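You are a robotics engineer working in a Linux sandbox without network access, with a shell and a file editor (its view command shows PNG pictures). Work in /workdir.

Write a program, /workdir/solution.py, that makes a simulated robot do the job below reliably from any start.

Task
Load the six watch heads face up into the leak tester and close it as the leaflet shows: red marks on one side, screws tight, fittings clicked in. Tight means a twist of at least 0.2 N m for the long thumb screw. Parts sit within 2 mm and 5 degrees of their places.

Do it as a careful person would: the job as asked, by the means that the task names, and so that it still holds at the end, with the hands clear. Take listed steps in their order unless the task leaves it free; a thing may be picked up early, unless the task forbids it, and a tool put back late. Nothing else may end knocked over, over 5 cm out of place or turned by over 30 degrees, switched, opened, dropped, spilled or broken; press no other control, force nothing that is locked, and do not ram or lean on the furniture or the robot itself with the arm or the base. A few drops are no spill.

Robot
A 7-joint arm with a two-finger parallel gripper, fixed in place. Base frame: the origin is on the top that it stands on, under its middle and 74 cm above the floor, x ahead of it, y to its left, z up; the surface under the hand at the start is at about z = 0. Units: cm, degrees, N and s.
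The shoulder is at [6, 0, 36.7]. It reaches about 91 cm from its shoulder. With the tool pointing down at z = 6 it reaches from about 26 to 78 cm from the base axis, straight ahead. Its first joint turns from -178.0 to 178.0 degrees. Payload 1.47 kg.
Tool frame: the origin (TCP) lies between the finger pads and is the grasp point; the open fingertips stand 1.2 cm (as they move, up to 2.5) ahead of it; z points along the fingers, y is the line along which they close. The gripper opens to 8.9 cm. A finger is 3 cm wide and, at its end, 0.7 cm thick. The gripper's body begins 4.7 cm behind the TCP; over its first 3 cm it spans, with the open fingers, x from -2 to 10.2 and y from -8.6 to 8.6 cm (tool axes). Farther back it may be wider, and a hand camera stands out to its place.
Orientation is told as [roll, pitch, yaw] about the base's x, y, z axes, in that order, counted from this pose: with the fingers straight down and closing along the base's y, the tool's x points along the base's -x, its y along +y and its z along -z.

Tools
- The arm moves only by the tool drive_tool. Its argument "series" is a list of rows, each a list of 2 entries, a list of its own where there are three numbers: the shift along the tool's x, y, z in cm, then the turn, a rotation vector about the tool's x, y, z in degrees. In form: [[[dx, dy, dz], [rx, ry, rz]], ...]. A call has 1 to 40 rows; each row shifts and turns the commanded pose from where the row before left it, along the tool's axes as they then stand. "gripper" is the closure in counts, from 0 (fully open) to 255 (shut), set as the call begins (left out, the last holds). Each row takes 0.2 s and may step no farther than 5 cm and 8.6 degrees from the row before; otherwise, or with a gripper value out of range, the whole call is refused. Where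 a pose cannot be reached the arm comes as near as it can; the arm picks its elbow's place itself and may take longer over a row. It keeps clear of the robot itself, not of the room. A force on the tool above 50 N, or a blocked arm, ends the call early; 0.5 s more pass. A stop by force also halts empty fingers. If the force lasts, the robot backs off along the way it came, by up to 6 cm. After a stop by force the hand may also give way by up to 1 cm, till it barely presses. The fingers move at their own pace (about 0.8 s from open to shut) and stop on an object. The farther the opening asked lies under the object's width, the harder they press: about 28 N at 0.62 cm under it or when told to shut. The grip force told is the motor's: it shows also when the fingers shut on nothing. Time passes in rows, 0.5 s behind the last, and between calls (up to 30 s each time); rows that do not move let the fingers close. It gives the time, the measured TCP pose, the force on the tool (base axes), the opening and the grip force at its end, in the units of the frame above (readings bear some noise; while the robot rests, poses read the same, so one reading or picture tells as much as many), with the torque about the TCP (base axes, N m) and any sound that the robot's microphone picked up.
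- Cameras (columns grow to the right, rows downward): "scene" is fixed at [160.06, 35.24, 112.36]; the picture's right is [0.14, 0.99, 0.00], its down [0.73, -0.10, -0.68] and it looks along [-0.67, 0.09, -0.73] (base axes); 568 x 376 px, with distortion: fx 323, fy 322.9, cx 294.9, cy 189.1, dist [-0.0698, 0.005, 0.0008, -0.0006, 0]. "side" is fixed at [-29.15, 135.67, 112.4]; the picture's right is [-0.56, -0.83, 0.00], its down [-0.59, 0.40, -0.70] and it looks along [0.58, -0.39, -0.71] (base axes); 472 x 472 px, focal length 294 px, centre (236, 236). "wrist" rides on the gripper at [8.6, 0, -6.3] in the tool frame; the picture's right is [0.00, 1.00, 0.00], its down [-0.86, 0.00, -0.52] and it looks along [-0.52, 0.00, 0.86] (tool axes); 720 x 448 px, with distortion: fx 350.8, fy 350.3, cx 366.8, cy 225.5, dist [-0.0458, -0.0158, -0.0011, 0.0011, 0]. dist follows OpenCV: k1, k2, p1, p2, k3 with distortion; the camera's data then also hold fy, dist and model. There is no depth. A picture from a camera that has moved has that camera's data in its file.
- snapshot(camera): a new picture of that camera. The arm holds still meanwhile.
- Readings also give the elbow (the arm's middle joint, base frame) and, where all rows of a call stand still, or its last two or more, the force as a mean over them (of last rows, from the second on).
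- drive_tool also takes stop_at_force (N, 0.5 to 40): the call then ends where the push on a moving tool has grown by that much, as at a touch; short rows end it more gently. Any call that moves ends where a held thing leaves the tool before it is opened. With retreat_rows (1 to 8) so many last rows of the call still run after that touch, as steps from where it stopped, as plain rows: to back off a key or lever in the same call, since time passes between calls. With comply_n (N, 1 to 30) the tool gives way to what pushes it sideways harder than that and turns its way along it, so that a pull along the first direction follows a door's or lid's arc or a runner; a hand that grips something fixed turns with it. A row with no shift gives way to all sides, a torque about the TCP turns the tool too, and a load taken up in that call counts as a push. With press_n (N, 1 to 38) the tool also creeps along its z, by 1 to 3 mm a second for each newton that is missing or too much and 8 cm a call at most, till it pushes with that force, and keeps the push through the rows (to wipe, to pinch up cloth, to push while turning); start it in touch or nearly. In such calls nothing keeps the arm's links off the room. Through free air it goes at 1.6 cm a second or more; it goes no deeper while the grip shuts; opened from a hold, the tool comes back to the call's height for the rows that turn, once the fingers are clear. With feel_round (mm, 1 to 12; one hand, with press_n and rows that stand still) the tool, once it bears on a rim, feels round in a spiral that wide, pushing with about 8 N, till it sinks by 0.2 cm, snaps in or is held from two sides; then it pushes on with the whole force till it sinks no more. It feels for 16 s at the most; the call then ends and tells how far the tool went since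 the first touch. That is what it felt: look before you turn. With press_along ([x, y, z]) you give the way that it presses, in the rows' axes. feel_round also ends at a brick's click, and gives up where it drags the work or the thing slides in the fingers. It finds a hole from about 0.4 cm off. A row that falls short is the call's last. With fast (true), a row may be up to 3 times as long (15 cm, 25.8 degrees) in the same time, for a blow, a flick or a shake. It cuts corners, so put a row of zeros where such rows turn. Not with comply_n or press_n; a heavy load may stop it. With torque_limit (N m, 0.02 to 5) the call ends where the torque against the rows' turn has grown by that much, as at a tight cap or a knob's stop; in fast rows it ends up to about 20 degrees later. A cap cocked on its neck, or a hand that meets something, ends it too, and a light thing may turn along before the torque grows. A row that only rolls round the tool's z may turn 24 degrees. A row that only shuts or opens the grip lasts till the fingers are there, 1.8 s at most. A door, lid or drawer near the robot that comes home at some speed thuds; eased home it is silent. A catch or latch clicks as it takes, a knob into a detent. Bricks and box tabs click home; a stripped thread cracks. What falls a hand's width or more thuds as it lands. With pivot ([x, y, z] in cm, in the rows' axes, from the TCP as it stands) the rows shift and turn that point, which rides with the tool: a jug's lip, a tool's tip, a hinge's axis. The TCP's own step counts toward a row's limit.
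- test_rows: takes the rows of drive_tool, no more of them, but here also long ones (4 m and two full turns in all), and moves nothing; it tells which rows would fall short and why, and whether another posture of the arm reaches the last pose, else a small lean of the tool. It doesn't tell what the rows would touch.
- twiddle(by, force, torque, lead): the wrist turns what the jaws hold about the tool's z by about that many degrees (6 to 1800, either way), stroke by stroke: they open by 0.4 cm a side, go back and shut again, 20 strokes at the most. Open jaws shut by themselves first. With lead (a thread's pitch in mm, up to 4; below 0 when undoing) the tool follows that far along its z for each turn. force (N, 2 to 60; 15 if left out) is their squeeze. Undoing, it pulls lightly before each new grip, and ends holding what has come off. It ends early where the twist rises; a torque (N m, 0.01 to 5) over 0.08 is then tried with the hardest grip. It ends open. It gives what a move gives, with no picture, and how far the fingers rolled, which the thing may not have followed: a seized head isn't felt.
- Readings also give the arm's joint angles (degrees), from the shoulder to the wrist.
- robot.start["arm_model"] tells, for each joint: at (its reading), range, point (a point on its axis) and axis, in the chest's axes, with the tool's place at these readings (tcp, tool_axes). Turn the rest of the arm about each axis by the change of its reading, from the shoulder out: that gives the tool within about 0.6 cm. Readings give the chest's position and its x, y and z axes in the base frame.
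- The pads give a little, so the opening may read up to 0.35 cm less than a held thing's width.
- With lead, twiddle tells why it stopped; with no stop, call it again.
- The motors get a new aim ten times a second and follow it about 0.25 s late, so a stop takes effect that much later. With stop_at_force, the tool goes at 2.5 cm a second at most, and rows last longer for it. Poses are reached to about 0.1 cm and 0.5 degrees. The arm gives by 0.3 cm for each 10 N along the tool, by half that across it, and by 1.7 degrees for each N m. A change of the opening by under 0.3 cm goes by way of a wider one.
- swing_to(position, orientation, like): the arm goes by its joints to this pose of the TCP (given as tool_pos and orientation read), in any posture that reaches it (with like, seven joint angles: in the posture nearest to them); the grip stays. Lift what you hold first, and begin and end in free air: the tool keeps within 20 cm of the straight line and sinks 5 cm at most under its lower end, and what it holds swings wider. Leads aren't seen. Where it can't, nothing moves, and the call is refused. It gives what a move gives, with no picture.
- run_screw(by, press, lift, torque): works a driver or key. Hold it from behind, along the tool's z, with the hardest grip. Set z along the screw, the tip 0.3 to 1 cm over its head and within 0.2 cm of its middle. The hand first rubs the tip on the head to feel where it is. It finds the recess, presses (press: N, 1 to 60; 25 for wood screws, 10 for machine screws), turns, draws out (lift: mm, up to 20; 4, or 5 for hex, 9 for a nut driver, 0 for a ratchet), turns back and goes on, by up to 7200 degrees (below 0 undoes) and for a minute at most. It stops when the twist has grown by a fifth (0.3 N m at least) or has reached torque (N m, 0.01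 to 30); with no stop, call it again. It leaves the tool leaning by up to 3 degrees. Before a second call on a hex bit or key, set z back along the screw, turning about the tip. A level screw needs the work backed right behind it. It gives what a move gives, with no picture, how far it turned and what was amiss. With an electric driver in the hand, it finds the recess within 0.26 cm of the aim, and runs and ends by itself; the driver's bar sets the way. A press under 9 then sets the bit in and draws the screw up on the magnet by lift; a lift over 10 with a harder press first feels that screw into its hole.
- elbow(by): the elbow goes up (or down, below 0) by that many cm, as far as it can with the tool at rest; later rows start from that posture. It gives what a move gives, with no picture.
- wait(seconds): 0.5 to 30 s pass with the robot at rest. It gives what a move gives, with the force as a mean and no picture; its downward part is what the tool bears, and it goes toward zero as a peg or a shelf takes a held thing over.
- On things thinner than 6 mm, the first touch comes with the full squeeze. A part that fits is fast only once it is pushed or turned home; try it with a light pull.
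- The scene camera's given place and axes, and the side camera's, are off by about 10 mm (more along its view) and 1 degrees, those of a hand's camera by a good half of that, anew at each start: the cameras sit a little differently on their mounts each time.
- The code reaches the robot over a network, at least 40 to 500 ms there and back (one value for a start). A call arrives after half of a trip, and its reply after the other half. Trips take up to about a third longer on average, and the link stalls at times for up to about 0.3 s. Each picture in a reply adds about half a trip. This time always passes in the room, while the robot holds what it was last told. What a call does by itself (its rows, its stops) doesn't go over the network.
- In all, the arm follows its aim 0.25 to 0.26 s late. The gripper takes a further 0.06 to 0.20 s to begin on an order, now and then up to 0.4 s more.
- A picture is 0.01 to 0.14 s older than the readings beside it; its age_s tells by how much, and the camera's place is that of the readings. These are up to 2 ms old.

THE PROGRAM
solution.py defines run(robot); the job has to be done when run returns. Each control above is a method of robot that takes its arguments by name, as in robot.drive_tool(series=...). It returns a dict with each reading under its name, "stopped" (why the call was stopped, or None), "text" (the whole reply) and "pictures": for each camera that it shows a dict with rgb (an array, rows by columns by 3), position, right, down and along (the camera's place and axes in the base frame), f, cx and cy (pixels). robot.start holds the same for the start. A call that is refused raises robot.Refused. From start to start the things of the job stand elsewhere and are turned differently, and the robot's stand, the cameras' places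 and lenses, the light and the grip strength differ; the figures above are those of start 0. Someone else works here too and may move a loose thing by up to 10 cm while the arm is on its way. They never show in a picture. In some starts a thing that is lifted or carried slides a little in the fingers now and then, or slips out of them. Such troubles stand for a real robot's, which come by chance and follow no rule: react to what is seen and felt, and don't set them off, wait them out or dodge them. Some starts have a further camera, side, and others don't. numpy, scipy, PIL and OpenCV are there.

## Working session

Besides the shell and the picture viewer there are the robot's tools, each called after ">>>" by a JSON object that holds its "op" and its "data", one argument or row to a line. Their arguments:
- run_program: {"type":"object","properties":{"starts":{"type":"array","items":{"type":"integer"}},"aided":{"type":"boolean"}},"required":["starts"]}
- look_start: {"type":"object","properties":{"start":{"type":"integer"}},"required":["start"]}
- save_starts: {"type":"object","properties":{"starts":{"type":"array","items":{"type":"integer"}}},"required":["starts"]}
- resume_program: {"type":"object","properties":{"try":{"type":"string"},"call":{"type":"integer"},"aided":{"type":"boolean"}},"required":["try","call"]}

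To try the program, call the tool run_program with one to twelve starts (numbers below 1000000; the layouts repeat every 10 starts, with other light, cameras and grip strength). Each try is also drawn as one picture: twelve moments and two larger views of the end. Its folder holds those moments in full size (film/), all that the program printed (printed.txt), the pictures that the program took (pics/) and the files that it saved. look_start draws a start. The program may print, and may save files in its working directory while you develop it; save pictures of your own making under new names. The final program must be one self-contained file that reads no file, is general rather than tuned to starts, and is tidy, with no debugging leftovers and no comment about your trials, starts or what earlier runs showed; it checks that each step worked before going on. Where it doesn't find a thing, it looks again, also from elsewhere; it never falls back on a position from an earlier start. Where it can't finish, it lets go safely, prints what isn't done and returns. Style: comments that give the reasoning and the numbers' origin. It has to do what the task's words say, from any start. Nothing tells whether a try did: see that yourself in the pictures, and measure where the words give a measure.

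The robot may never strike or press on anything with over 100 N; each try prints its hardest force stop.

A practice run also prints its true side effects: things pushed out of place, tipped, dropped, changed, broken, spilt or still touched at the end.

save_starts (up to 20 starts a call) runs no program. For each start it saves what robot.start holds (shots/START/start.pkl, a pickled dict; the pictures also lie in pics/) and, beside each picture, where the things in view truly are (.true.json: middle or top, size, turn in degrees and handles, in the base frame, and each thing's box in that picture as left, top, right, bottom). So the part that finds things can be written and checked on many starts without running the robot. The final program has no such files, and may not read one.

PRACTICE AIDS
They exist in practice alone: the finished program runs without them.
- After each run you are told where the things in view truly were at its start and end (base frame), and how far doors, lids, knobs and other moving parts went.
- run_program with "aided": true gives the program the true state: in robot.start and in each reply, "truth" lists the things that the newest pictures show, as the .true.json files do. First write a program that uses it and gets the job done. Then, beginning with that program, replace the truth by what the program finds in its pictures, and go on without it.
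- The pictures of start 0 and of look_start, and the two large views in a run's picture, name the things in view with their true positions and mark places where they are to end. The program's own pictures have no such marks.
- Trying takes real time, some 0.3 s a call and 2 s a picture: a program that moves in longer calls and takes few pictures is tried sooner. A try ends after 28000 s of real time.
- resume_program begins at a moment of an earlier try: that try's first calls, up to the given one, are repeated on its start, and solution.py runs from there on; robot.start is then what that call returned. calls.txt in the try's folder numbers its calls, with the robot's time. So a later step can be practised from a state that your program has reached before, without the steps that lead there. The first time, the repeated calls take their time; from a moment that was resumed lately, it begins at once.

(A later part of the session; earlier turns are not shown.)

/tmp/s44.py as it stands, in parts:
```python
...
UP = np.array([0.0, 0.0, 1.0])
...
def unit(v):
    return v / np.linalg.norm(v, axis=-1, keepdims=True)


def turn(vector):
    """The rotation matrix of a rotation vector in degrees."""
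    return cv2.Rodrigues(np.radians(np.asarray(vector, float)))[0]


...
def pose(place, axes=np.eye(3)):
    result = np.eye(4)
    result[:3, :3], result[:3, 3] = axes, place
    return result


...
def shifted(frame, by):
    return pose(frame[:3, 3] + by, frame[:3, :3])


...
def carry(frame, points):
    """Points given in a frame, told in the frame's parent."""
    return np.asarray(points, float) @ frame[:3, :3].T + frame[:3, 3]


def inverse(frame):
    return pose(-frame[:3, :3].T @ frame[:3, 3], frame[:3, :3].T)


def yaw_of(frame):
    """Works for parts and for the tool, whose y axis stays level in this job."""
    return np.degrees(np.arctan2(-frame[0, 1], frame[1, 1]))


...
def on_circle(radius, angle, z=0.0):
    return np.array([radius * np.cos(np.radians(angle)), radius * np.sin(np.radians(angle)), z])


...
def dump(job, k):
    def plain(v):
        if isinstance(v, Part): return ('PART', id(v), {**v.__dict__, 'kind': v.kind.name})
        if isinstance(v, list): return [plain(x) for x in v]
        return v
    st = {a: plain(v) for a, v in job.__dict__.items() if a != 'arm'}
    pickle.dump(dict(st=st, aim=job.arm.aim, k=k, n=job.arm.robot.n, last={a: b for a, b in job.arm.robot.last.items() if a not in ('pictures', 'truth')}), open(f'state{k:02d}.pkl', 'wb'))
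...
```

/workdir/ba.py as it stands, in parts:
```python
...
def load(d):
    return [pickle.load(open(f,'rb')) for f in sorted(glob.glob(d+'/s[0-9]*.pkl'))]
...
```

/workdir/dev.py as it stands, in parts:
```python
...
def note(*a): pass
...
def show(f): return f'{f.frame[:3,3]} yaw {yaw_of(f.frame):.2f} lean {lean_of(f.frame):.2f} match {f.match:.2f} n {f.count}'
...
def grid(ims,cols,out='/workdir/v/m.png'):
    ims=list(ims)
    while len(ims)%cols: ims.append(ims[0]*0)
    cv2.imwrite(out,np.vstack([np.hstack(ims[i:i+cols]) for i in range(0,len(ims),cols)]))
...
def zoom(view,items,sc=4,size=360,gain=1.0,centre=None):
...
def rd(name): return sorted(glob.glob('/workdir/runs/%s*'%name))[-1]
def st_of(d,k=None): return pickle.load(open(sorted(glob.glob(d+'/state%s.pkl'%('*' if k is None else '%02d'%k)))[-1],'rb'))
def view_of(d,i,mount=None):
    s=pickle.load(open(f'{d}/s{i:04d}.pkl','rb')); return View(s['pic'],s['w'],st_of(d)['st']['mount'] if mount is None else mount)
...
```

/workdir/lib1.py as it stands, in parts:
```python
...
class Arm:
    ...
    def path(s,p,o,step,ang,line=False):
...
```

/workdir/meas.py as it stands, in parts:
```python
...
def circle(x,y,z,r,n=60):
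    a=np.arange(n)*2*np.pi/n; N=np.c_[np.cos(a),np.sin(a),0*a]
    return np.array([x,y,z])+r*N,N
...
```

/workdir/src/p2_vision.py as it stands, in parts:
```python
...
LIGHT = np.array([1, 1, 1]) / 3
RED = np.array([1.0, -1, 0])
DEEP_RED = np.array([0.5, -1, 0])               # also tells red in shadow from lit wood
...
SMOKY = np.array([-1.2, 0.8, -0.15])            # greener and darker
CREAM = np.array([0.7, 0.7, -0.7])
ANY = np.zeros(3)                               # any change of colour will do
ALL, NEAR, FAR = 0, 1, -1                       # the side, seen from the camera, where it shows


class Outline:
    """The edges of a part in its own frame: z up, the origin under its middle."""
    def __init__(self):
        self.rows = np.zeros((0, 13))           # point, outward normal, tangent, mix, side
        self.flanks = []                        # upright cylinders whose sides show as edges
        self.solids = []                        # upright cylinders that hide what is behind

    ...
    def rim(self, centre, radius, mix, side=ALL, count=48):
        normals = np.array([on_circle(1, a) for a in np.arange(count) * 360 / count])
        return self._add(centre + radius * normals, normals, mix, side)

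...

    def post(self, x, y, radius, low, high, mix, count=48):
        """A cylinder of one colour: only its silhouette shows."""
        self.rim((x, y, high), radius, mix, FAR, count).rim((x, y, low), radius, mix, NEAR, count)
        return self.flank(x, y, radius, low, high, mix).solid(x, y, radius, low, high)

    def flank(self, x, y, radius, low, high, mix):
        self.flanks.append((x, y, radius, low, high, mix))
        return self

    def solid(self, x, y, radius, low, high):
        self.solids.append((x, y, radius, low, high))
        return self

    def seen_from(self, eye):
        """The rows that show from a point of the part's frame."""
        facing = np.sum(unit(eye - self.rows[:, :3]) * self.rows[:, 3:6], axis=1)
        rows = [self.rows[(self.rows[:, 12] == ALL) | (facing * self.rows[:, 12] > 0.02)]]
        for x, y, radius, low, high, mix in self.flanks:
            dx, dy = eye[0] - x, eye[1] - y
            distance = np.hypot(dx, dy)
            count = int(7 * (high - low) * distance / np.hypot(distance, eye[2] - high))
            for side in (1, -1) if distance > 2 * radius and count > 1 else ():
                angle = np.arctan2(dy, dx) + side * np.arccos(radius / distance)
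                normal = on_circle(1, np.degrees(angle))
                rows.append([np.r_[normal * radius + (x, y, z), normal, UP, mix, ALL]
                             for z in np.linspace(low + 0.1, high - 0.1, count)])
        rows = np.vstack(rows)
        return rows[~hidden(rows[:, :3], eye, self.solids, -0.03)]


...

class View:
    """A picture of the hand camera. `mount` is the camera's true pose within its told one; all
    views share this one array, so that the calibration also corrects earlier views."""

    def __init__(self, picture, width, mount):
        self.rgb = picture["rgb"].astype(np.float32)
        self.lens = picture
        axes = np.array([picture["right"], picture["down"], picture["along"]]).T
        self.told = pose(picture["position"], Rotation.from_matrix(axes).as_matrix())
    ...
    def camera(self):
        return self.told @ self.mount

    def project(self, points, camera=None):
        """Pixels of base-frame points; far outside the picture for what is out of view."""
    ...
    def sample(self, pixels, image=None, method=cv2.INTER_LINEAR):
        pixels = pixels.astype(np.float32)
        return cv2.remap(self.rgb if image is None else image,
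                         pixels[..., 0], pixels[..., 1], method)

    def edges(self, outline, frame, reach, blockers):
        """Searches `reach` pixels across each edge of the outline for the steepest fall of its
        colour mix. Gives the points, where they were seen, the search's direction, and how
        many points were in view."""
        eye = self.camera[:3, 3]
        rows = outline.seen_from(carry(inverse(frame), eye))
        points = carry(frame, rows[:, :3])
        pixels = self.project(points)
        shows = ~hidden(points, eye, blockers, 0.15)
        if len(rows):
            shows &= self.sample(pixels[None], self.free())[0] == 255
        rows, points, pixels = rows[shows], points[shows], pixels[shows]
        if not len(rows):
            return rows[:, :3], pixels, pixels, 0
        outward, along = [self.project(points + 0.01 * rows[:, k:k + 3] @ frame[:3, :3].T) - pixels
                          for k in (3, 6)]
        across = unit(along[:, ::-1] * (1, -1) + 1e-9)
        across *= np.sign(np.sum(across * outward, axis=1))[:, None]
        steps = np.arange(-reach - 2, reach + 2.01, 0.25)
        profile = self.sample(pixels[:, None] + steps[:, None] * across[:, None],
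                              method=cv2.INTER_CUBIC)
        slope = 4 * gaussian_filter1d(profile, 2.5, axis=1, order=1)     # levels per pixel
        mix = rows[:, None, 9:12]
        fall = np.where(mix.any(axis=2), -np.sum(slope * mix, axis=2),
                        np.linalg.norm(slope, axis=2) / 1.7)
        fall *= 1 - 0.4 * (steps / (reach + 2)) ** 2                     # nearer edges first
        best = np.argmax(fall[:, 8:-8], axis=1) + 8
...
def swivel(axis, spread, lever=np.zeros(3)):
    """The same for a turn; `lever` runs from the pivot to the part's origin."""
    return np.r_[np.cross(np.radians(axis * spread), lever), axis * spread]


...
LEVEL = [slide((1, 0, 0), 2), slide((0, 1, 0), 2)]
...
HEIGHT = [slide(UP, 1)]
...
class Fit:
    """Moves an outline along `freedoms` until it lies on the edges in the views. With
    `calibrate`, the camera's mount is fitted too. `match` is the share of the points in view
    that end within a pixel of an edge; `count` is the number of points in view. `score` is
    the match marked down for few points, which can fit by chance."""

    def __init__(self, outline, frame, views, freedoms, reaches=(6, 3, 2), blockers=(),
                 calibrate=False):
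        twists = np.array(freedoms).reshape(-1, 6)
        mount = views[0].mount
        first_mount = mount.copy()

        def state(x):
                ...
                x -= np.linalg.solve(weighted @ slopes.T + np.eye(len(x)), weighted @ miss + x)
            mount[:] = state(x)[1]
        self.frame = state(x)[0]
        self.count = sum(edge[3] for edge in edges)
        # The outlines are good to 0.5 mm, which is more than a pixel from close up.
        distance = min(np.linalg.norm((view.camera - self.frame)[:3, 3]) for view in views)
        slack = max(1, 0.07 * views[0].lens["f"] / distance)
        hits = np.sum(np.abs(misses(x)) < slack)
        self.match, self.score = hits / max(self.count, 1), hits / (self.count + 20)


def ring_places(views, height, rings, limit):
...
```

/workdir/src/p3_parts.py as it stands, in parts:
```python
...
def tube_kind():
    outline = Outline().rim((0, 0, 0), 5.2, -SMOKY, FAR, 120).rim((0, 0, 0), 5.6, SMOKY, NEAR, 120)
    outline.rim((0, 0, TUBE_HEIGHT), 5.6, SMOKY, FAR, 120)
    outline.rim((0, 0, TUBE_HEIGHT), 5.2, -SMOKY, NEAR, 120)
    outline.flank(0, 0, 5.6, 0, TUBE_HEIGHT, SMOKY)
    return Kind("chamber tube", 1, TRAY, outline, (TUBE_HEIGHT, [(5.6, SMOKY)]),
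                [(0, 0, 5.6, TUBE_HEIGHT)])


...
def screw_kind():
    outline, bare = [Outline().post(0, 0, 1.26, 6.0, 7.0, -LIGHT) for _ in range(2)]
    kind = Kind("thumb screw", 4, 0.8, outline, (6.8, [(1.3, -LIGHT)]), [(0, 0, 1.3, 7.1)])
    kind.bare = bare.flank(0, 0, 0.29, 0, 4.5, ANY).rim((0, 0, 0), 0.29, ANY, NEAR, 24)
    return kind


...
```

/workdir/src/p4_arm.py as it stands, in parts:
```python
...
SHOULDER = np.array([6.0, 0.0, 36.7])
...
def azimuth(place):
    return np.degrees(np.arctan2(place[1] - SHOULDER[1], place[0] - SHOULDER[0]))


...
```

View /workdir/v/m.png

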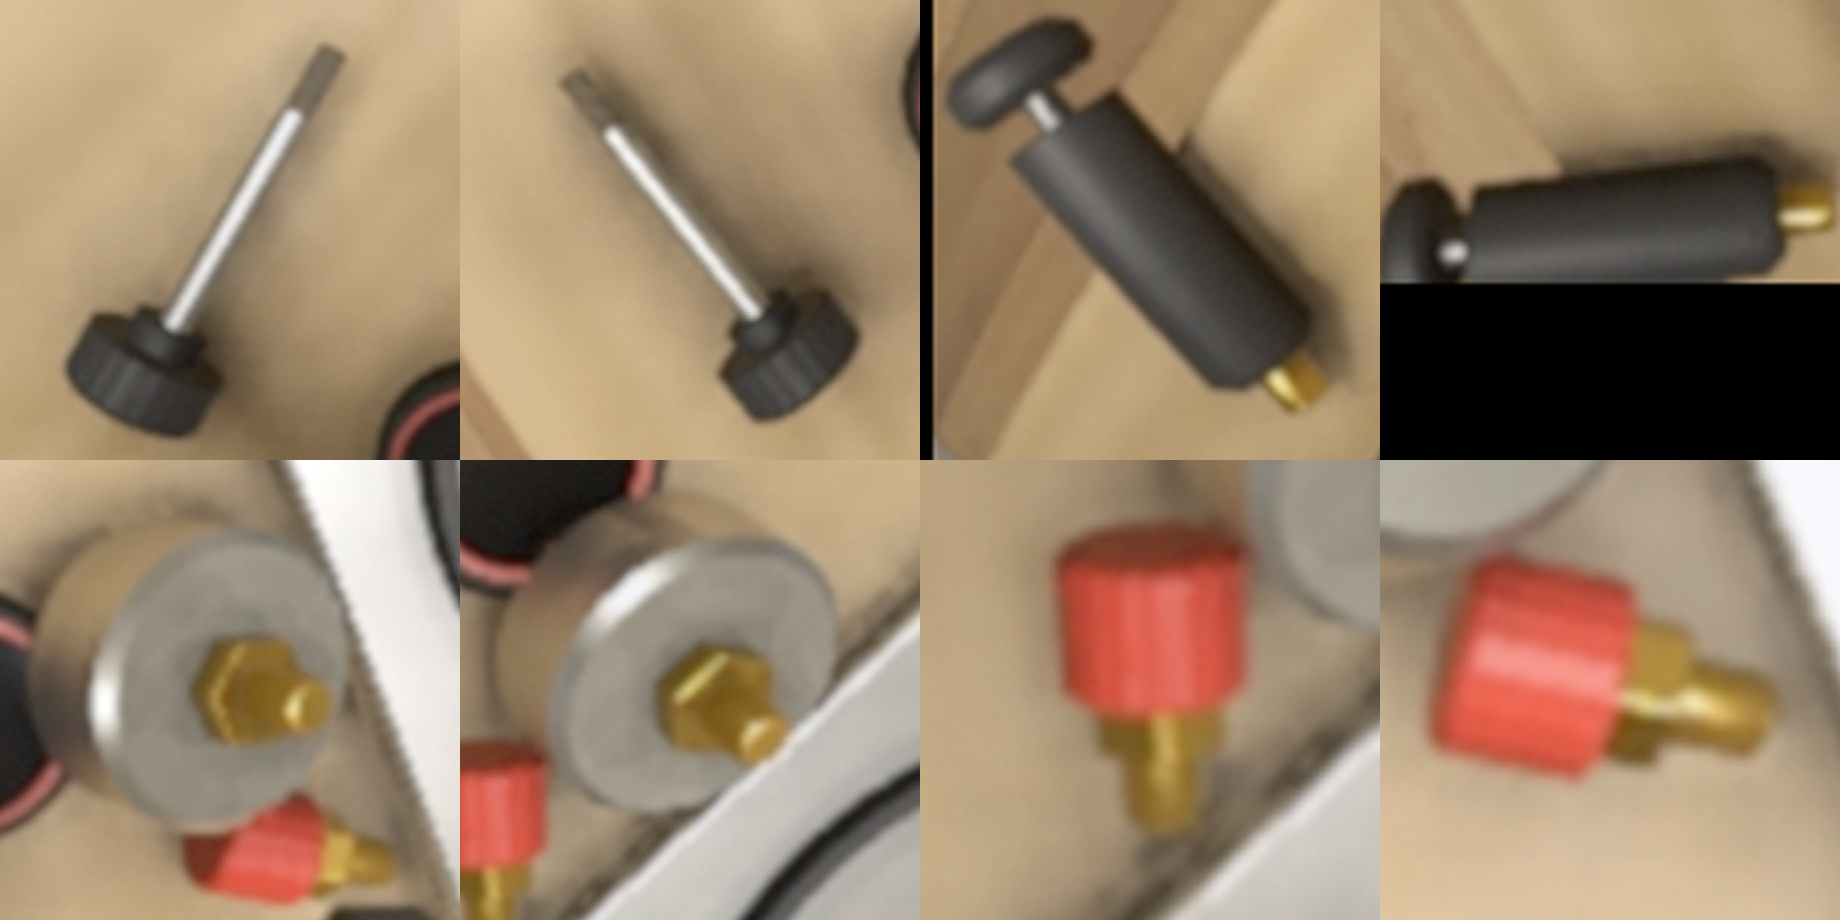

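```bash
cd /workdir && cp -r src src_old3 && python3 - <<'E'
import re
p='src/p2_vision.py'; s=open(p).read()
s=s.replace('''ALL, NEAR, FAR = 0, 1, -1                       # the side, seen from the camera, where it shows
''','''# The side of a rim that shows to a camera over it. From under it, the other side shows.
ALL, NEAR, FAR = 0, 1, -1
''')
s=s.replace('''        self.rows = np.zeros((0, 13))           # point, outward normal, tangent, mix, side
''','''        self.rows = np.zeros((0, 13))           # point, normal, tangent, mix, side
''')
s=s.replace('''    def post(self, x, y, radius, low, high, mix, count=48):
        """A cylinder of one colour: only its silhouette shows."""
        self.rim((x, y, high), radius, mix, FAR, count).rim((x, y, low), radius, mix, NEAR, count)
        return self.flank(x, y, radius, low, high, mix).solid(x, y, radius, low, high)
''','''    def post(self, radius, low, high, mix, count=48):
        """A cylinder of one colour on the part's axis: only its silhouette shows."""
        self.rim(UP * high, radius, mix, FAR, count).rim(UP * low, radius, mix, NEAR, count)
        return self.flank(radius, low, high, mix).solid(0, 0, radius, low, high)
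''')
s=s.replace('''    def flank(self, x, y, radius, low, high, mix):
        self.flanks.append((x, y, radius, low, high, mix))
''','''    def flank(self, radius, low, high, mix):
        self.flanks.append((radius, low, high, mix))
''')
s=s.replace('''        self.flanks = []                        # upright cylinders whose sides show as edges
''','''        self.flanks = []                        # cylinders on the axis whose sides show as edges
''')
old=s[s.index('        facing = np.sum(unit(eye'):s.index('class View:')]
new='''        rays = unit(eye - self.rows[:, :3])
        facing = np.sum(rays * self.rows[:, 3:6], axis=1) * np.sign(rays[:, 2])
        rows = [self.rows[(self.rows[:, 12] == ALL) | (facing * self.rows[:, 12] > 0.02)]]
        distance = np.hypot(eye[0], eye[1])
        for radius, low, high, mix in self.flanks:
            count = int(7 * (high - low) * distance / np.hypot(distance, eye[2] - high))
            for side in (1, -1) if distance > 2 * radius and count > 1 else ():
                angle = np.arctan2(eye[1], eye[0]) + side * np.arccos(radius / distance)
                normal = on_circle(1, np.degrees(angle))
                rows.append(np.c_[normal * radius + np.linspace(UP * (low + 0.1),
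                                                                UP * (high - 0.1), count),
                                  np.tile(np.r_[normal, UP, mix, ALL], (count, 1))])
        rows = np.vstack(rows)
        return rows[~hidden(rows[:, :3], eye, self.solids, -0.03)]

    def drawn(self, frame, eye, project):
        """The rows that show of a part in this frame, where `project` puts them in a picture,
        and the outward directions across the edges there."""
        rows = self.seen_from(carry(inverse(frame), eye))
        pixels, outward, along = [
            project(carry(frame, rows[:, :3] + 0.01 * step))
            for step in (0, rows[:, 3:6] - rows[:, 12:] * UP, rows[:, 6:9])]
        across = unit((along - pixels)[:, ::-1] * (1, -1) + 1e-9)
        return rows, pixels, across * np.sign(np.sum(across * (outward - pixels), axis=1))[:, None]


def hidden(points, eye, solids, margin):
    """Which points lie behind one of the upright cylinders (x, y, radius, low, high)."""
    result = np.zeros(len(points), bool)
    ray = eye - points
    for x, y, radius, low, high in solids:
        enter, leave = np.sort([(z - points[:, 2]) / ray[:, 2] for z in (low + 0.02, high - 0.02)],
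                               axis=0)
        offset = (x, y) - points[:, :2]
        nearest = np.sum(offset * ray[:, :2], axis=1) / (np.sum(ray[:, :2] ** 2, axis=1) + 1e-9)
        nearest = np.clip(nearest, np.maximum(enter, 0), np.maximum(leave, 0))
        miss = np.linalg.norm(offset - nearest[:, None] * ray[:, :2], axis=1)
        result |= (leave > 0) & (miss < radius + margin)
    return result


'''
s=s.replace(old,new)
old=s[s.index('        rows = outline.seen_from(carry(inverse(frame), eye))\n        points = carry'):s.index('        steps = np.arange(-reach - 2')]
new='''        rows, pixels, across = outline.drawn(frame, eye, self.project)
        shows = ~hidden(carry(frame, rows[:, :3]), eye, blockers, 0.15)
        if len(rows):
            shows &= self.sample(pixels[None], self.free())[0] == 255
        rows, pixels, across = rows[shows], pixels[shows], across[shows]
        if not len(rows):
            return rows[:, :3], pixels, pixels, 0
'''
s=s.replace(old,new)
open(p,'w').write(s)
p='src/p3_parts.py'; s=open(p).read()
s=s.replace('.post(0, 0, ','.post(').replace('.flank(0, 0, ','.flank(')
open(p,'w').write(s)
E
cat > t1.py <<'E'
exec(open('dev.py').read())
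d=rd('025')
V={i:view_of(d,i) for i in (108,110,112,115,118,121,124,127,130,137)}
def att(lean,az): return turn(UP*az)@turn((0,lean,0))
def fr(c,mid,lean,az): A=att(lean,az); return pose(np.array(c)-A@(UP*mid),A)
def free(frame,mid):
    lever=-frame[:3,2]*mid
    return LEVEL+HEIGHT+[swivel(frame[:3,k],10,lever) for k in (0,1)]
B={'screw':Outline().post(.29,0,5.5,ANY,12).post(.6,5.5,6.0,-LIGHT,24).post(1.26,6.0,7.0,-LIGHT),
 'pump':Outline().post(.37,0,.9,ANY,12).post(1.0,1.1,6.3,-LIGHT,36).post(1.18,7.15,7.7,-LIGHT,36),
 'valve':Outline().post(.37,0,.9,ANY,16).post(.62,.9,1.56,ANY,24).post(.855,1.56,2.86,DEEP_RED,36),
 'gauge':Outline().post(.37,0,.9,ANY,16).post(.62,.9,1.5,ANY,24).post(2.05,1.7,3.1,ANY),
 'head':Outline().post(1.925,.1,.89,-LIGHT)}
T=[('screw',(52.2,10.3,.9),3.55,(118,121,124)),('pump',(24.1,15.1,1),3.95,(124,115,137)),('valve',(47.6,.3,.9),1.45,(124,127,115)),('gauge',(51.1,.6,2.2),1.6,(121,124,127)),('head',(61.7,5.3,.9),.52,(118,121,108))]
ims=[];out={}
for n,c,mid,ids in T:
    vs=[V[i] for i in ids]; lean={'screw':80,'gauge':161,'head':166}.get(n,90)
    fits=[Fit(B[n],fr(c,mid,lean,az),vs,free(fr(c,mid,lean,az),mid),(8,5,3,2,2)) for az in range(0,360,15)]
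    f=max(fits,key=lambda f:f.score); print(n,show(f),carry(f.frame,UP*mid),f.frame[:3,2]); out[n]=f.frame
    ims+=[zoom(v,[(B[n],f.frame)],{'valve':7,'gauge':4.5,'head':4.5}.get(n,3.2),400,1.5,np.array(c)) for v in vs[:2]]
pickle.dump(out,open('fallen025.pkl','wb'))
grid(ims,4)
E
python3 t1.py
```

```text
screw [55.624 10.983  0.136] yaw -168.61 lean 79.03 match 0.61 n 467 [52.206 10.303  0.812] [-0.963 -0.192  0.19 ]
pump [23.103 11.246  0.938] yaw 77.72 lean 91.37 match 0.75 n 365 [23.943 15.105  0.844] [ 0.213  0.977 -0.024]
valve [46.767 -0.858  0.787] yaw 52.22 lean 86.18 match 0.91 n 262 [47.653  0.286  0.884] [0.611 0.789 0.067]
gauge [51.075  0.259  3.862] yaw 47.32 lean 163.02 match 0.74 n 302 [51.212  0.705  2.332] [ 0.086  0.279 -0.956]
head [61.69   5.35   1.409] yaw 58.77 lean 169.50 match 1.00 n 140 [61.777  5.387  0.898] [ 0.168  0.071 -0.983]
```

View /workdir/v/m.png

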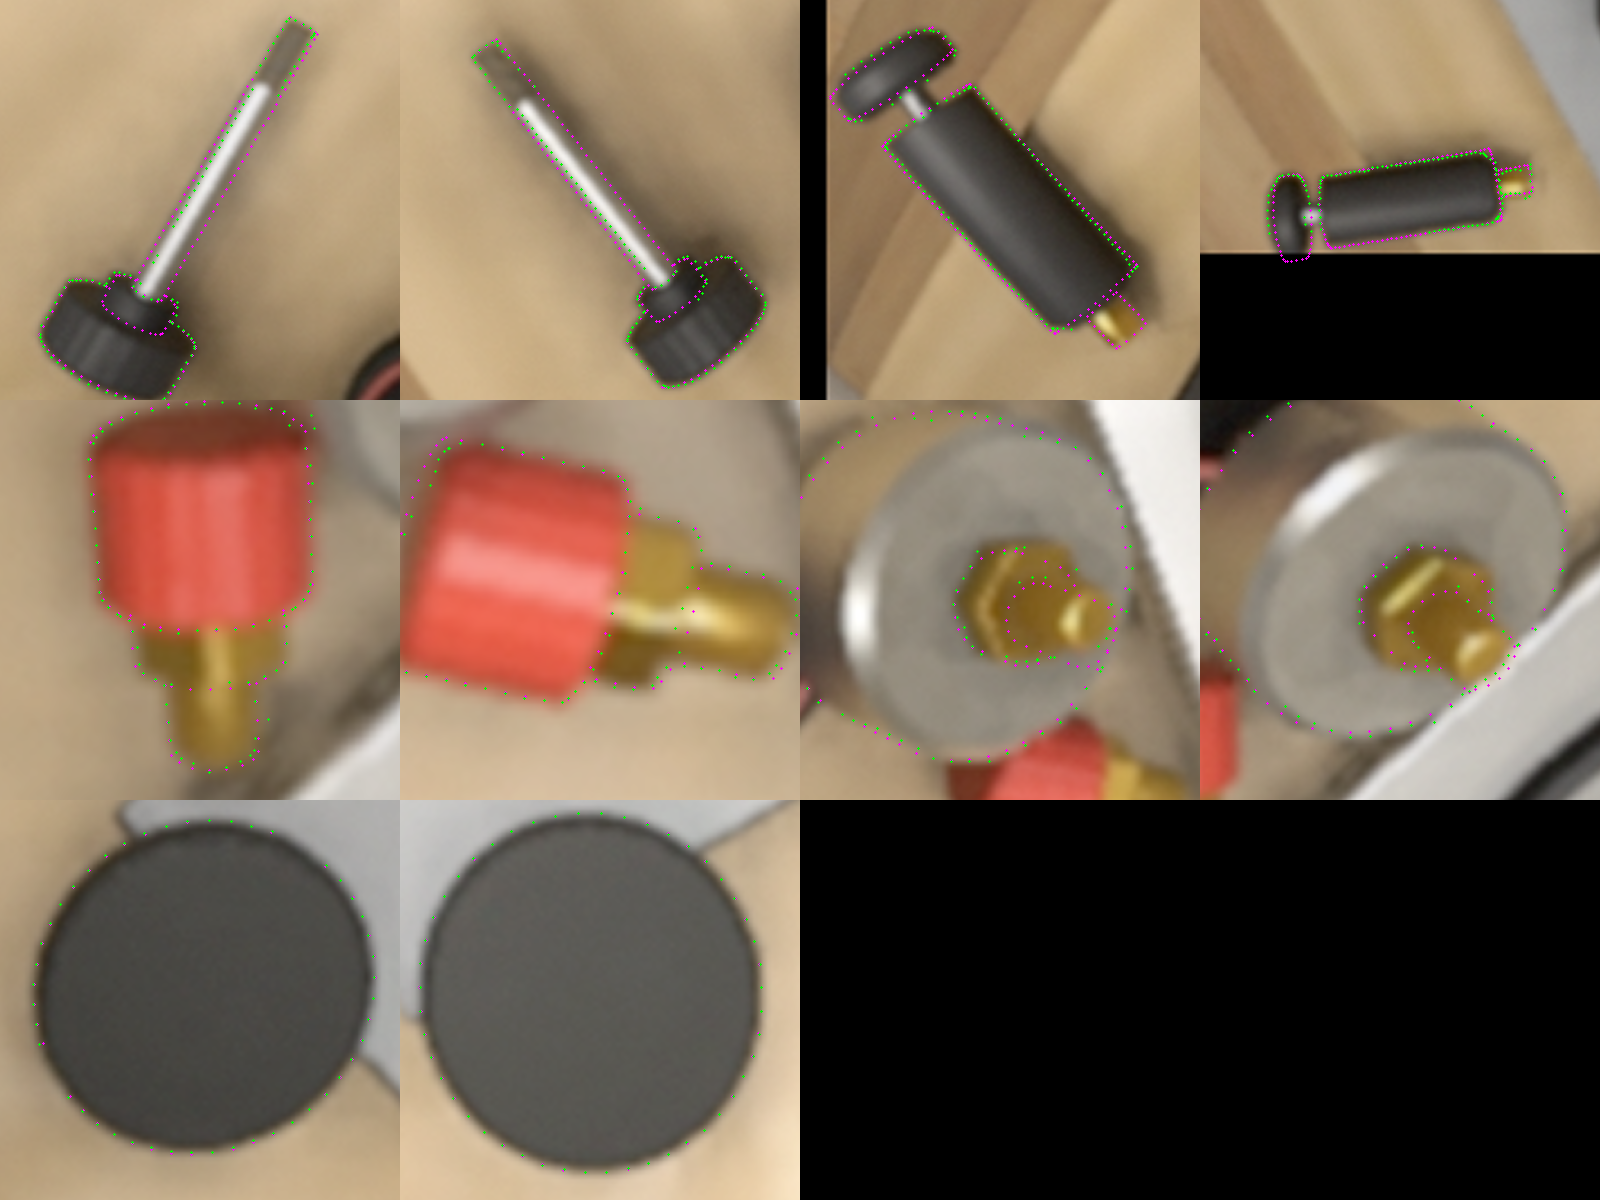

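```bash
cd /workdir && python3 - <<'E'
p='src/p2_vision.py'; s=open(p).read()
s=s.replace('''CREAM = np.array([0.7, 0.7, -0.7])
''','''CREAM = np.array([0.7, 0.7, -0.7])
BRASS = np.array([0.3, 0.3, -1])
''')
s=s.replace('''        self.match, self.score = hits / max(self.count, 1), hits / (self.count + 20)
''','''        self.match, self.score = hits / max(self.count, 1), hits / (self.count + 20)
        self.evidence = hits - (self.count - hits)
''')
s=s.replace('''    the match marked down for few points, which can fit by chance."""''','''    the match marked down for few points, which can fit by chance. `evidence`, hits less
    misses, tells which of several outlines explains more of the pictures."""''')
s+='''def edge_field(flat, mix):
    """For each cell of a picture a complex number, up to 1 long, that points the way in which
    the mix falls. For ANY the two ways across an edge are made one, by doubling the angle."""
    slopes = cv2.Sobel(flat, -1, 1, 0, scale=1 / 8) + 1j * cv2.Sobel(flat, -1, 0, 1, scale=1 / 8)
    if mix.any():
        fall = -slopes @ mix.astype(np.float32)
        return fall / np.sqrt(np.abs(fall) ** 2 + 3 ** 2)
    return np.sum(slopes ** 2, axis=2) / np.sum(np.abs(slopes) ** 2 + 3 ** 2, axis=2)


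def likely_poses(outline, frames, view, limit):
    """The likeliest poses of a part within 13 cm of where `frames` try out its attitudes. The
    view is laid flat on the plane through the outline's middle, where a shift of the part is
    a shift of its picture, so that each attitude is tried at all places at once."""
    cell, size, border = 0.2, 130, 40
    eye, middle = view.camera[:3, 3], carry(frames[0], outline.middle())
    span = (np.arange(size + 2 * border) - size // 2 - border) * cell
    pixels = view.project(middle + np.dstack(np.meshgrid(span, span, 0)))
    shows = view.sample(pixels, view.free()) == 255
    flat = cv2.GaussianBlur(view.sample(pixels), (0, 0), 1.0)

    def flatten(points):
        on_plane = eye + (points - eye) * (middle[2] - eye[2]) / (points[:, 2:] - eye[2])
        return (on_plane - middle)[:, :2] / cell + border

    fields, scores = {}, np.zeros((len(frames), size, size), np.float32)
    for frame, score in zip(frames, scores):
        rows, cells, across = outline.drawn(frame, eye, flatten)
        cells = np.clip(np.rint(cells).astype(int), 0, 2 * border)
        for mix, (x, y), way in zip(map(tuple, rows[:, 9:12]), cells, across @ (1, -1j)):
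            if mix not in fields:
                fields[mix] = edge_field(flat, np.array(mix)) * shows
            weight = np.complex64(way if any(mix) else way ** 2) / (len(rows) + 20)
            score += (fields[mix][y:y + size, x:x + size] * weight).real
    best, poses = scores.max(axis=0), []
    for _ in range(limit):
        y, x = np.unravel_index(np.argmax(best), best.shape)
        shift = np.array([x - size // 2, y - size // 2, 0]) * cell
        poses.append(shifted(frames[np.argmax(scores[:, y, x])], shift))
        note("seed", float(best[y, x]), middle + shift, poses[-1][:3, 2])
        cv2.circle(best, (int(x), int(y)), 4, 0, -1)
    return poses


'''
s=s.replace('''    def seen_from(self, eye):''','''    def middle(self):
        return UP * (self.rows[:, 2].min() + self.rows[:, 2].max()) / 2

    def seen_from(self, eye):''')
open(p,'w').write(s)
E
cat > t2.py <<'E'
exec(open('dev.py').read())
def plug(): return Outline().rim(UP*0,.35,BRASS,NEAR,16).flank(.37,0,.9,BRASS).solid(0,0,.37,0,.9)
B={'screw':Outline().post(.28,0,1.4,-LIGHT,12).flank(.2,1.4,5.4,ANY).solid(0,0,.6,5.5,6).post(1.26,6.0,7.0,-LIGHT),
 'pump':plug().post(.97,1.1,6.3,-LIGHT,36).post(1.18,7.2,7.75,-LIGHT,36),
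 'valve':plug().post(.62,.9,1.56,BRASS,16).post(.855,1.56,2.86,DEEP_RED,36),
 'gauge':plug().post(.65,.9,1.5,BRASS,32).post(2.05,1.7,3.1,ANY).rim(UP*3.18,1.905,LIGHT).rim(UP*3.18,.155,-LIGHT,count=24),
 'head':Outline().post(1.925,.1,.89,-LIGHT).rim(UP*1.03,1.69,RED).rim(UP*1.03,1.455,-RED)}
def attitudes(step):
    return [turn(UP*az)@turn((0,lean,0)) for lean in np.arange(0,181,step) for az in np.linspace(0,360,int(360/step*np.sin(np.radians(lean)))+1,endpoint=False)]
def free(frame,mid):
    return LEVEL+HEIGHT+[swivel(frame[:3,k],10,-frame[:3,:3]@mid) for k in (0,1)]
def tumbled(o,views,place,step):
    mid=o.middle(); fits=[]
    for view,h in itertools.product(views,(1,4,8)):
        c=np.r_[place[:2],h]
        for fr in likely_poses(o,[pose(c-A@mid,A) for A in attitudes(step)],view,5):
            f=Fit(o,fr,[view],free(fr,mid),(6,3,2))
            if f.score>.3: fits.append(Fit(o,f.frame,views,free(f.frame,mid),(15,10,6,3,2)))
    return sorted(fits,key=lambda f:-f.evidence)
if __name__=='__main__':
    d=rd('025'); V={i:view_of(d,i) for i in (108,110,112,115,118,121,124,127,130,137)}
    tr=pickle.load(open('fallen025.pkl','rb'))
    for n in B:
        t=time.time(); vs=[V[108],V[110]] if n!='pump' else [V[112],V[115]]
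        fits=tumbled(B[n],vs,np.array([51,6.]) if n!='pump' else np.array([33,8.]),10 if n in('screw','pump') else 20)
        print(n,'%.1fs'%(time.time()-t),len(fits),'true',carry(tr[n],B[n].middle()),tr[n][:3,2]); seen=[]
        for f in fits:
            c=carry(f.frame,B[n].middle())
            same=[s for s in seen if np.linalg.norm(s[0]-c)<.3 and s[1]@f.frame[:3,2]>.95]
            if same: continue
            seen.append((c,f.frame[:3,2]))
            if len(seen)<5: print('   ',c,f.frame[:3,2],'m%.2f s%.2f n%d e%d'%(f.match,f.score,f.count,f.evidence),sum(np.linalg.norm(carry(g.frame,B[n].middle())-c)<.3 for g in fits))
E
python3 t2.py
```

```text
screw 19.3s 13 true [52.254 10.312  0.802] [-0.963 -0.192  0.19 ]
    [52.294 10.297  0.992] [-0.967 -0.192  0.165] m0.75 s0.70 n271 e135 4
    [52.061 10.242  0.288] [-0.909 -0.181  0.375] m0.60 s0.56 n287 e55 1
    [51.282  4.635 -0.102] [ 0.276 -0.045  0.96 ] m0.62 s0.51 n97 e23 1
    [52.231  3.755 -0.377] [-0.048  0.234  0.971] m0.55 s0.47 n119 e13 1
pump 25.3s 14 true [23.927 15.032  0.846] [ 0.213  0.977 -0.024]
    [26.93  -2.411  1.093] [-0.712 -0.086 -0.696] m0.59 s0.48 n92 e16 1
    [29.444 -0.838  3.99 ] [-0.718 -0.191 -0.669] m0.51 s0.41 n85 e1 1
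    [26.978  5.943  1.205] [ 0.65  -0.241  0.72 ] m0.43 s0.36 n107 e-15 1
    [35.899  5.418  2.105] [0.403 0.235 0.885] m0.40 s0.33 n95 e-19 1
valve 5.9s 24 true [47.641  0.27   0.883] [0.611 0.789 0.067]
    [47.667  0.289  0.942] [0.617 0.784 0.073] m0.85 s0.76 n156 e110 4
    [56.522 -3.357  2.702] [-0.008 -0.267 -0.964] m0.72 s0.60 n99 e43 1
    [47.958  0.798  0.32 ] [0.201 0.144 0.969] m0.76 s0.60 n72 e38 2
    [40.091  1.6    7.286] [ 0.73  -0.005  0.683] m0.71 s0.55 n69 e29 1
gauge 6.3s 20 true [51.211  0.703  2.341] [ 0.086  0.279 -0.956]
    [51.275  0.641  2.361] [ 0.067  0.258 -0.964] m0.69 s0.62 n191 e71 3
    [51.367  1.011  0.729] [-0.08  -0.197  0.977] m0.50 s0.46 n254 e0 1
    [45.3   -3.799  0.259] [-0.039  0.876 -0.481] m0.44 s0.41 n285 e-35 1
    [56.49  -3.258  1.448] [-0.005  0.197 -0.98 ] m0.39 s0.36 n195 e-41 2
head 4.9s 20 true [61.784  5.39   0.854] [ 0.168  0.071 -0.983]
    [61.775  5.389  0.9  ] [ 0.195 -0.108 -0.975] m1.00 s0.81 n86 e86 5
    [51.841  4.064  0.71 ] [-0.552 -0.172 -0.816] m0.84 s0.70 n100 e68 4
    [51.842  4.05   0.638] [ 0.004 -0.341 -0.94 ] m0.85 s0.71 n96 e68 4
    [51.747  4.138  0.276] [-0.306  0.423 -0.853] m0.77 s0.65 n105 e57 5
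```

```bash
cd /workdir && cat > t3.py <<'E'
exec(open('dev.py').read())
for d in sorted(glob.glob('runs/023_start4*')):
    S=st_of(d,2)['st']; B=S['base'][2]['frame']; P=[(p[2]['kind'],carry(inverse(B),p[2]['frame'][:3,3])) for p in S['parts']]
    print(d[-2:],'base',B[:2,3].round(0),'r %.0f az %.0f yaw %.0f'%(np.linalg.norm((B[:3,3]-SHOULDER)[:2]),azimuth(B[:3,3]),yaw_of(B)),'shoulder in base',carry(inverse(B),SHOULDER)[:2].round(0),'front r %.0f'%np.linalg.norm((carry(B,(0,-14,0))-SHOULDER)[:2]))
    if d[-1] in '01': print([(k[-5:],p[:2].round(0).tolist()) for k,p in P])
E
python3 t3.py; grep -h "^[0-9]* drive" runs/023_start40/log.txt | awk '{for(i=1;i<=NF;i++) if($i~/^(p|o|q)\[/) printf "%s ",$i; print ""}' | awk 'NR%25==0' | head -20
```

```text
40 base [51. -9.] r 46 az -11 yaw -180 shoulder in base [45. -9.] front r 45
[(' rack', [-35.0, -12.0]), (' rack', [-21.0, -13.0]), (' head', [15.0, -8.0]), (' head', [15.0, -15.0]), (' head', [23.0, -8.0]), (' head', [23.0, -15.0]), (' head', [30.0, -8.0]), (' head', [30.0, -15.0]), (' tube', [-20.0, 2.0]), ('lid', [-35.0, 3.0]), ('screw', [31.0, 7.0]), ('screw', [25.0, 7.0]), ('screw', [14.0, 7.0]), ('screw', [20.0, 7.0]), (' pump', [30.0, 0.0]), ('valve', [15.0, -0.0]), ('gauge', [23.0, -0.0])]
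41 base [ 34. -36.] r 46 az -52 yaw -0 shoulder in base [-28.  36.] front r 57
[(' rack', [-35.0, -11.0]), (' rack', [-21.0, -13.0]), (' head', [25.0, -15.0]), (' head', [33.0, -9.0]), (' head', [33.0, -16.0]), (' head', [25.0, -8.0]), (' head', [18.0, -15.0]), (' head', [18.0, -8.0]), (' tube', [-19.0, 2.0]), ('lid', [-34.0, 3.0]), ('screw', [23.0, 6.0]), ('screw', [18.0, 7.0]), ('screw', [29.0, 6.0]), ('screw', [35.0, 6.0]), (' pump', [33.0, -1.0]), ('valve', [18.0, -0.0]), ('gauge', [26.0, -1.0])]
42 base [ 34. -36.] r 46 az -52 yaw -0 shoulder in base [-28.  36.] front r 57
43 base [51. -9.] r 46 az -11 yaw -180 shoulder in base [45. -9.] front r 45
44 base [51. -9.] r 46 az -11 yaw -180 shoulder in base [45. -9.] front r 45
45 base [ 36. -26.] r 40 az -41 yaw 90 shoulder in base [26. 30.] front r 51
46 base [51. -9.] r 46 az -11 yaw -180 shoulder in base [45. -9.] front r 45
47 base [44.  7.] r 39 az 11 yaw 135 shoulder in base [22. 32.] front r 51
48 base [51. -9.] r 46 az -11 yaw -180 shoulder in base [45. -9.] front r 45
49 base [51. -9.] r 46 az -11 yaw -180 shoulder in base [45. -9.] front r 45
p[51.01,-9.04,6.89] o[0.0,-0.1,-179.9] q[-16,28,5,130,-6,22,-7] 
p[51.11,-11.9,4.92] o[-0.1,0.0,120.0] q[-12,32,-3,128,4,21,42] 
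p[86.12,3.17,10.2] o[-0.1,30.1,178.0] q[-2,70,7,57,-17,24,15] 
p[48.61,-7.68,6.66] o[-0.4,0.0,179.9] q[-14,25,3,136,-3,19,-8] 
p[20.49,5.5,6.63] o[0.0,-20.2,-159.9] q[-4,2,23,173,-2,25,2] 
p[50.99,-3.78,12.69] o[-0.3,-0.2,-179.7] q[-11,17,6,133,-3,30,-3] 
p[50.52,-9.01,16.73] o[-0.4,29.6,170.1] q[-18,8,3,155,-10,-13,6] 
p[56.26,-3.7,16.72] o[-0.4,0.1,-179.4] q[-35,23,32,120,-17,42,7] 
p[45.57,-3.82,13.48] o[-0.4,0.3,170.4] q[-18,8,12,144,-3,27,6] 
p[45.66,-14.38,16.64] o[-0.1,-0.1,160.2] q[-28,7,8,138,-2,35,1] 
p[56.34,-14.41,13.28] o[-0.1,0.1,164.2] q[-12,27,-4,116,3,37,-2] 
p[21.3,-9.37,9.49] o[0.2,-14.9,150.0] q[-20,-9,-12,174,-5,30,3] 
p[47.75,-9.19,16.43] o[0.5,-10.3,170.3] q[-9,14,-3,127,0,49,-2] 
p[47.35,-9.05,15.25] o[0.2,-9.2,170.3] q[-9,14,-4,130,0,46,-3] 
p[28.2,-8.85,10.68] o[-0.1,0.4,140.2] q[-12,-10,-14,175,-10,15,24] 
```

View /workdir/runs/025_start36/film.png

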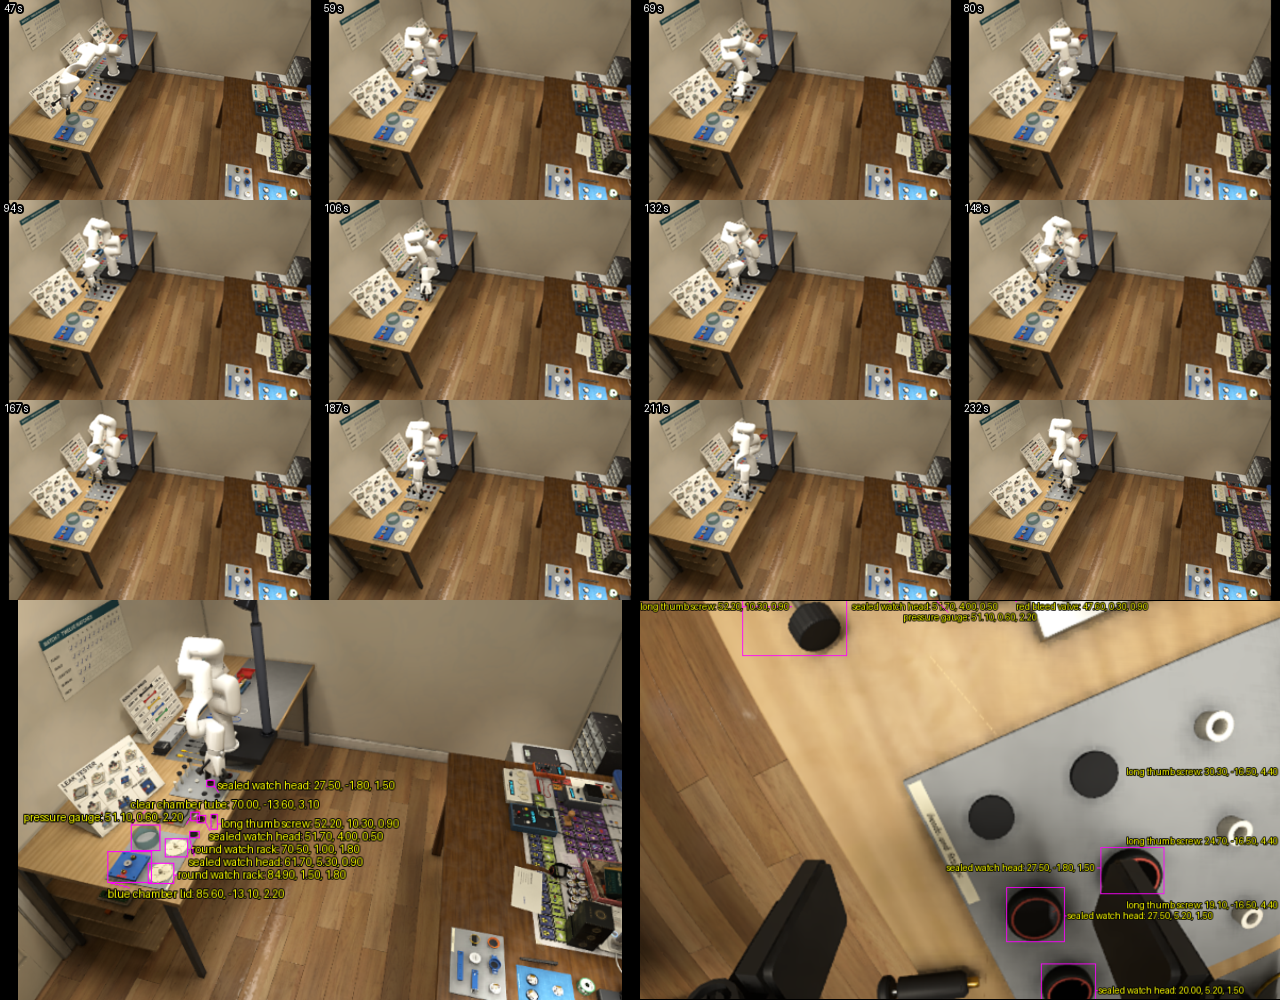

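```bash
cd /workdir && ls shots | head -30; python3 - <<'E'
import json,glob
for s in ('0','1','5','7'):
    seen=set()
    for f in glob.glob(f'shots/{s}/**/*.true.json',recursive=True):
        T=json.load(open(f)); T=T['things'] if isinstance(T,dict) else T
        for t in T:
            n=t['name']
            if n in seen or any(k in n for k in ('head','screw','rack','tube','lid','gauge','valve','pump')): continue
            seen.add(n); print(s,{k:v for k,v in t.items() if k not in('box','handles')})
E
```

```text
0
1
10
11
12
13
14
15
16
17
18
19
2
3
4
5
6
7
8
9
```

```bash
cd /workdir && find shots/0 -type f | head; python3 - <<'E'
import json,glob,os
for s in ('0','1','5','7'):
    seen=set()
    for root,_,fs in os.walk(f'shots/{s}'):
      for f in fs:
        if not f.endswith('.json') or 'true' not in f: continue
        T=json.load(open(os.path.join(root,f))); T=T['things'] if isinstance(T,dict) else T
        for t in T:
            n=t['name']
            if n in seen or any(k in n for k in ('head','screw','rack','tube','lid','gauge','valve','pump')): continue
            seen.add(n); print(s,{k:v for k,v in t.items() if k not in('box','handles')})
E
ls shots/1/* | head
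```

```text
shots/0/start.pkl
shots/0/pics/000_wrist.true.json
shots/0/pics/000_scene.png
shots/0/pics/000_side.true.json
shots/0/pics/000_wrist.json
shots/0/pics/000_scene.json
shots/0/pics/000_scene.true.json
shots/0/pics/000_wrist.png
shots/0/pics/000_side.json
shots/0/pics/000_side.png
shots/1/start.pkl

shots/1/pics:
000_scene.json
000_scene.png
000_scene.true.json
000_side.json
000_side.png
000_side.true.json
000_wrist.json
```

```bash
cd /workdir && python3 - <<'E'
import json,glob,os
names={}
for f in glob.glob('shots/*/pics/*.true.json'):
    T=json.load(open(f)); T=T['things'] if isinstance(T,dict) else T
    for t in T: names.setdefault(t['name'],(f,t))
for n,(f,t) in names.items(): print(n, '' if any(k in n for k in ('head','screw','rack','tube','lid','gauge','valve','pump')) else (f,t))
E
python3 - <<'E'
import cv2,numpy as np
ims=[cv2.imread(f'/workdir/shots/{s}/pics/000_scene.png') for s in (0,1,5,7)]
ims=[cv2.resize(i,(900,596),interpolation=cv2.INTER_CUBIC) for i in ims]
cv2.imwrite('/workdir/v/m.png',np.vstack([np.hstack(ims[:2]),np.hstack(ims[2:])]))
E
```

```text
round watch rack 
clear chamber tube 
blue chamber lid 
sealed watch head 
long thumb screw 
pressure gauge 
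red bleed valve 
black hand pump 
leak tester base ('shots/14/pics/000_wrist.true.json', {'name': 'leak tester base', 'centre': [51.0, -9.0, 1.2], 'size': [15.0, 15.0, 2.4], 'yaw': 180.0, 'tilt': 0, 'foot_top_z': [0.0, 2.4], 'box': [242, 92, 411, 238]})
leak tester leaflet ('shots/19/pics/000_wrist.true.json', {'name': 'leak tester leaflet', 'centre': [48.3, -38.0, 13.3], 'size': [42.0, 19.3, 26.5], 'yaw': -176.0, 'tilt': 0, 'foot_top_z': [0.0, 26.5], 'box': [115, -162, 271, 554]})
```

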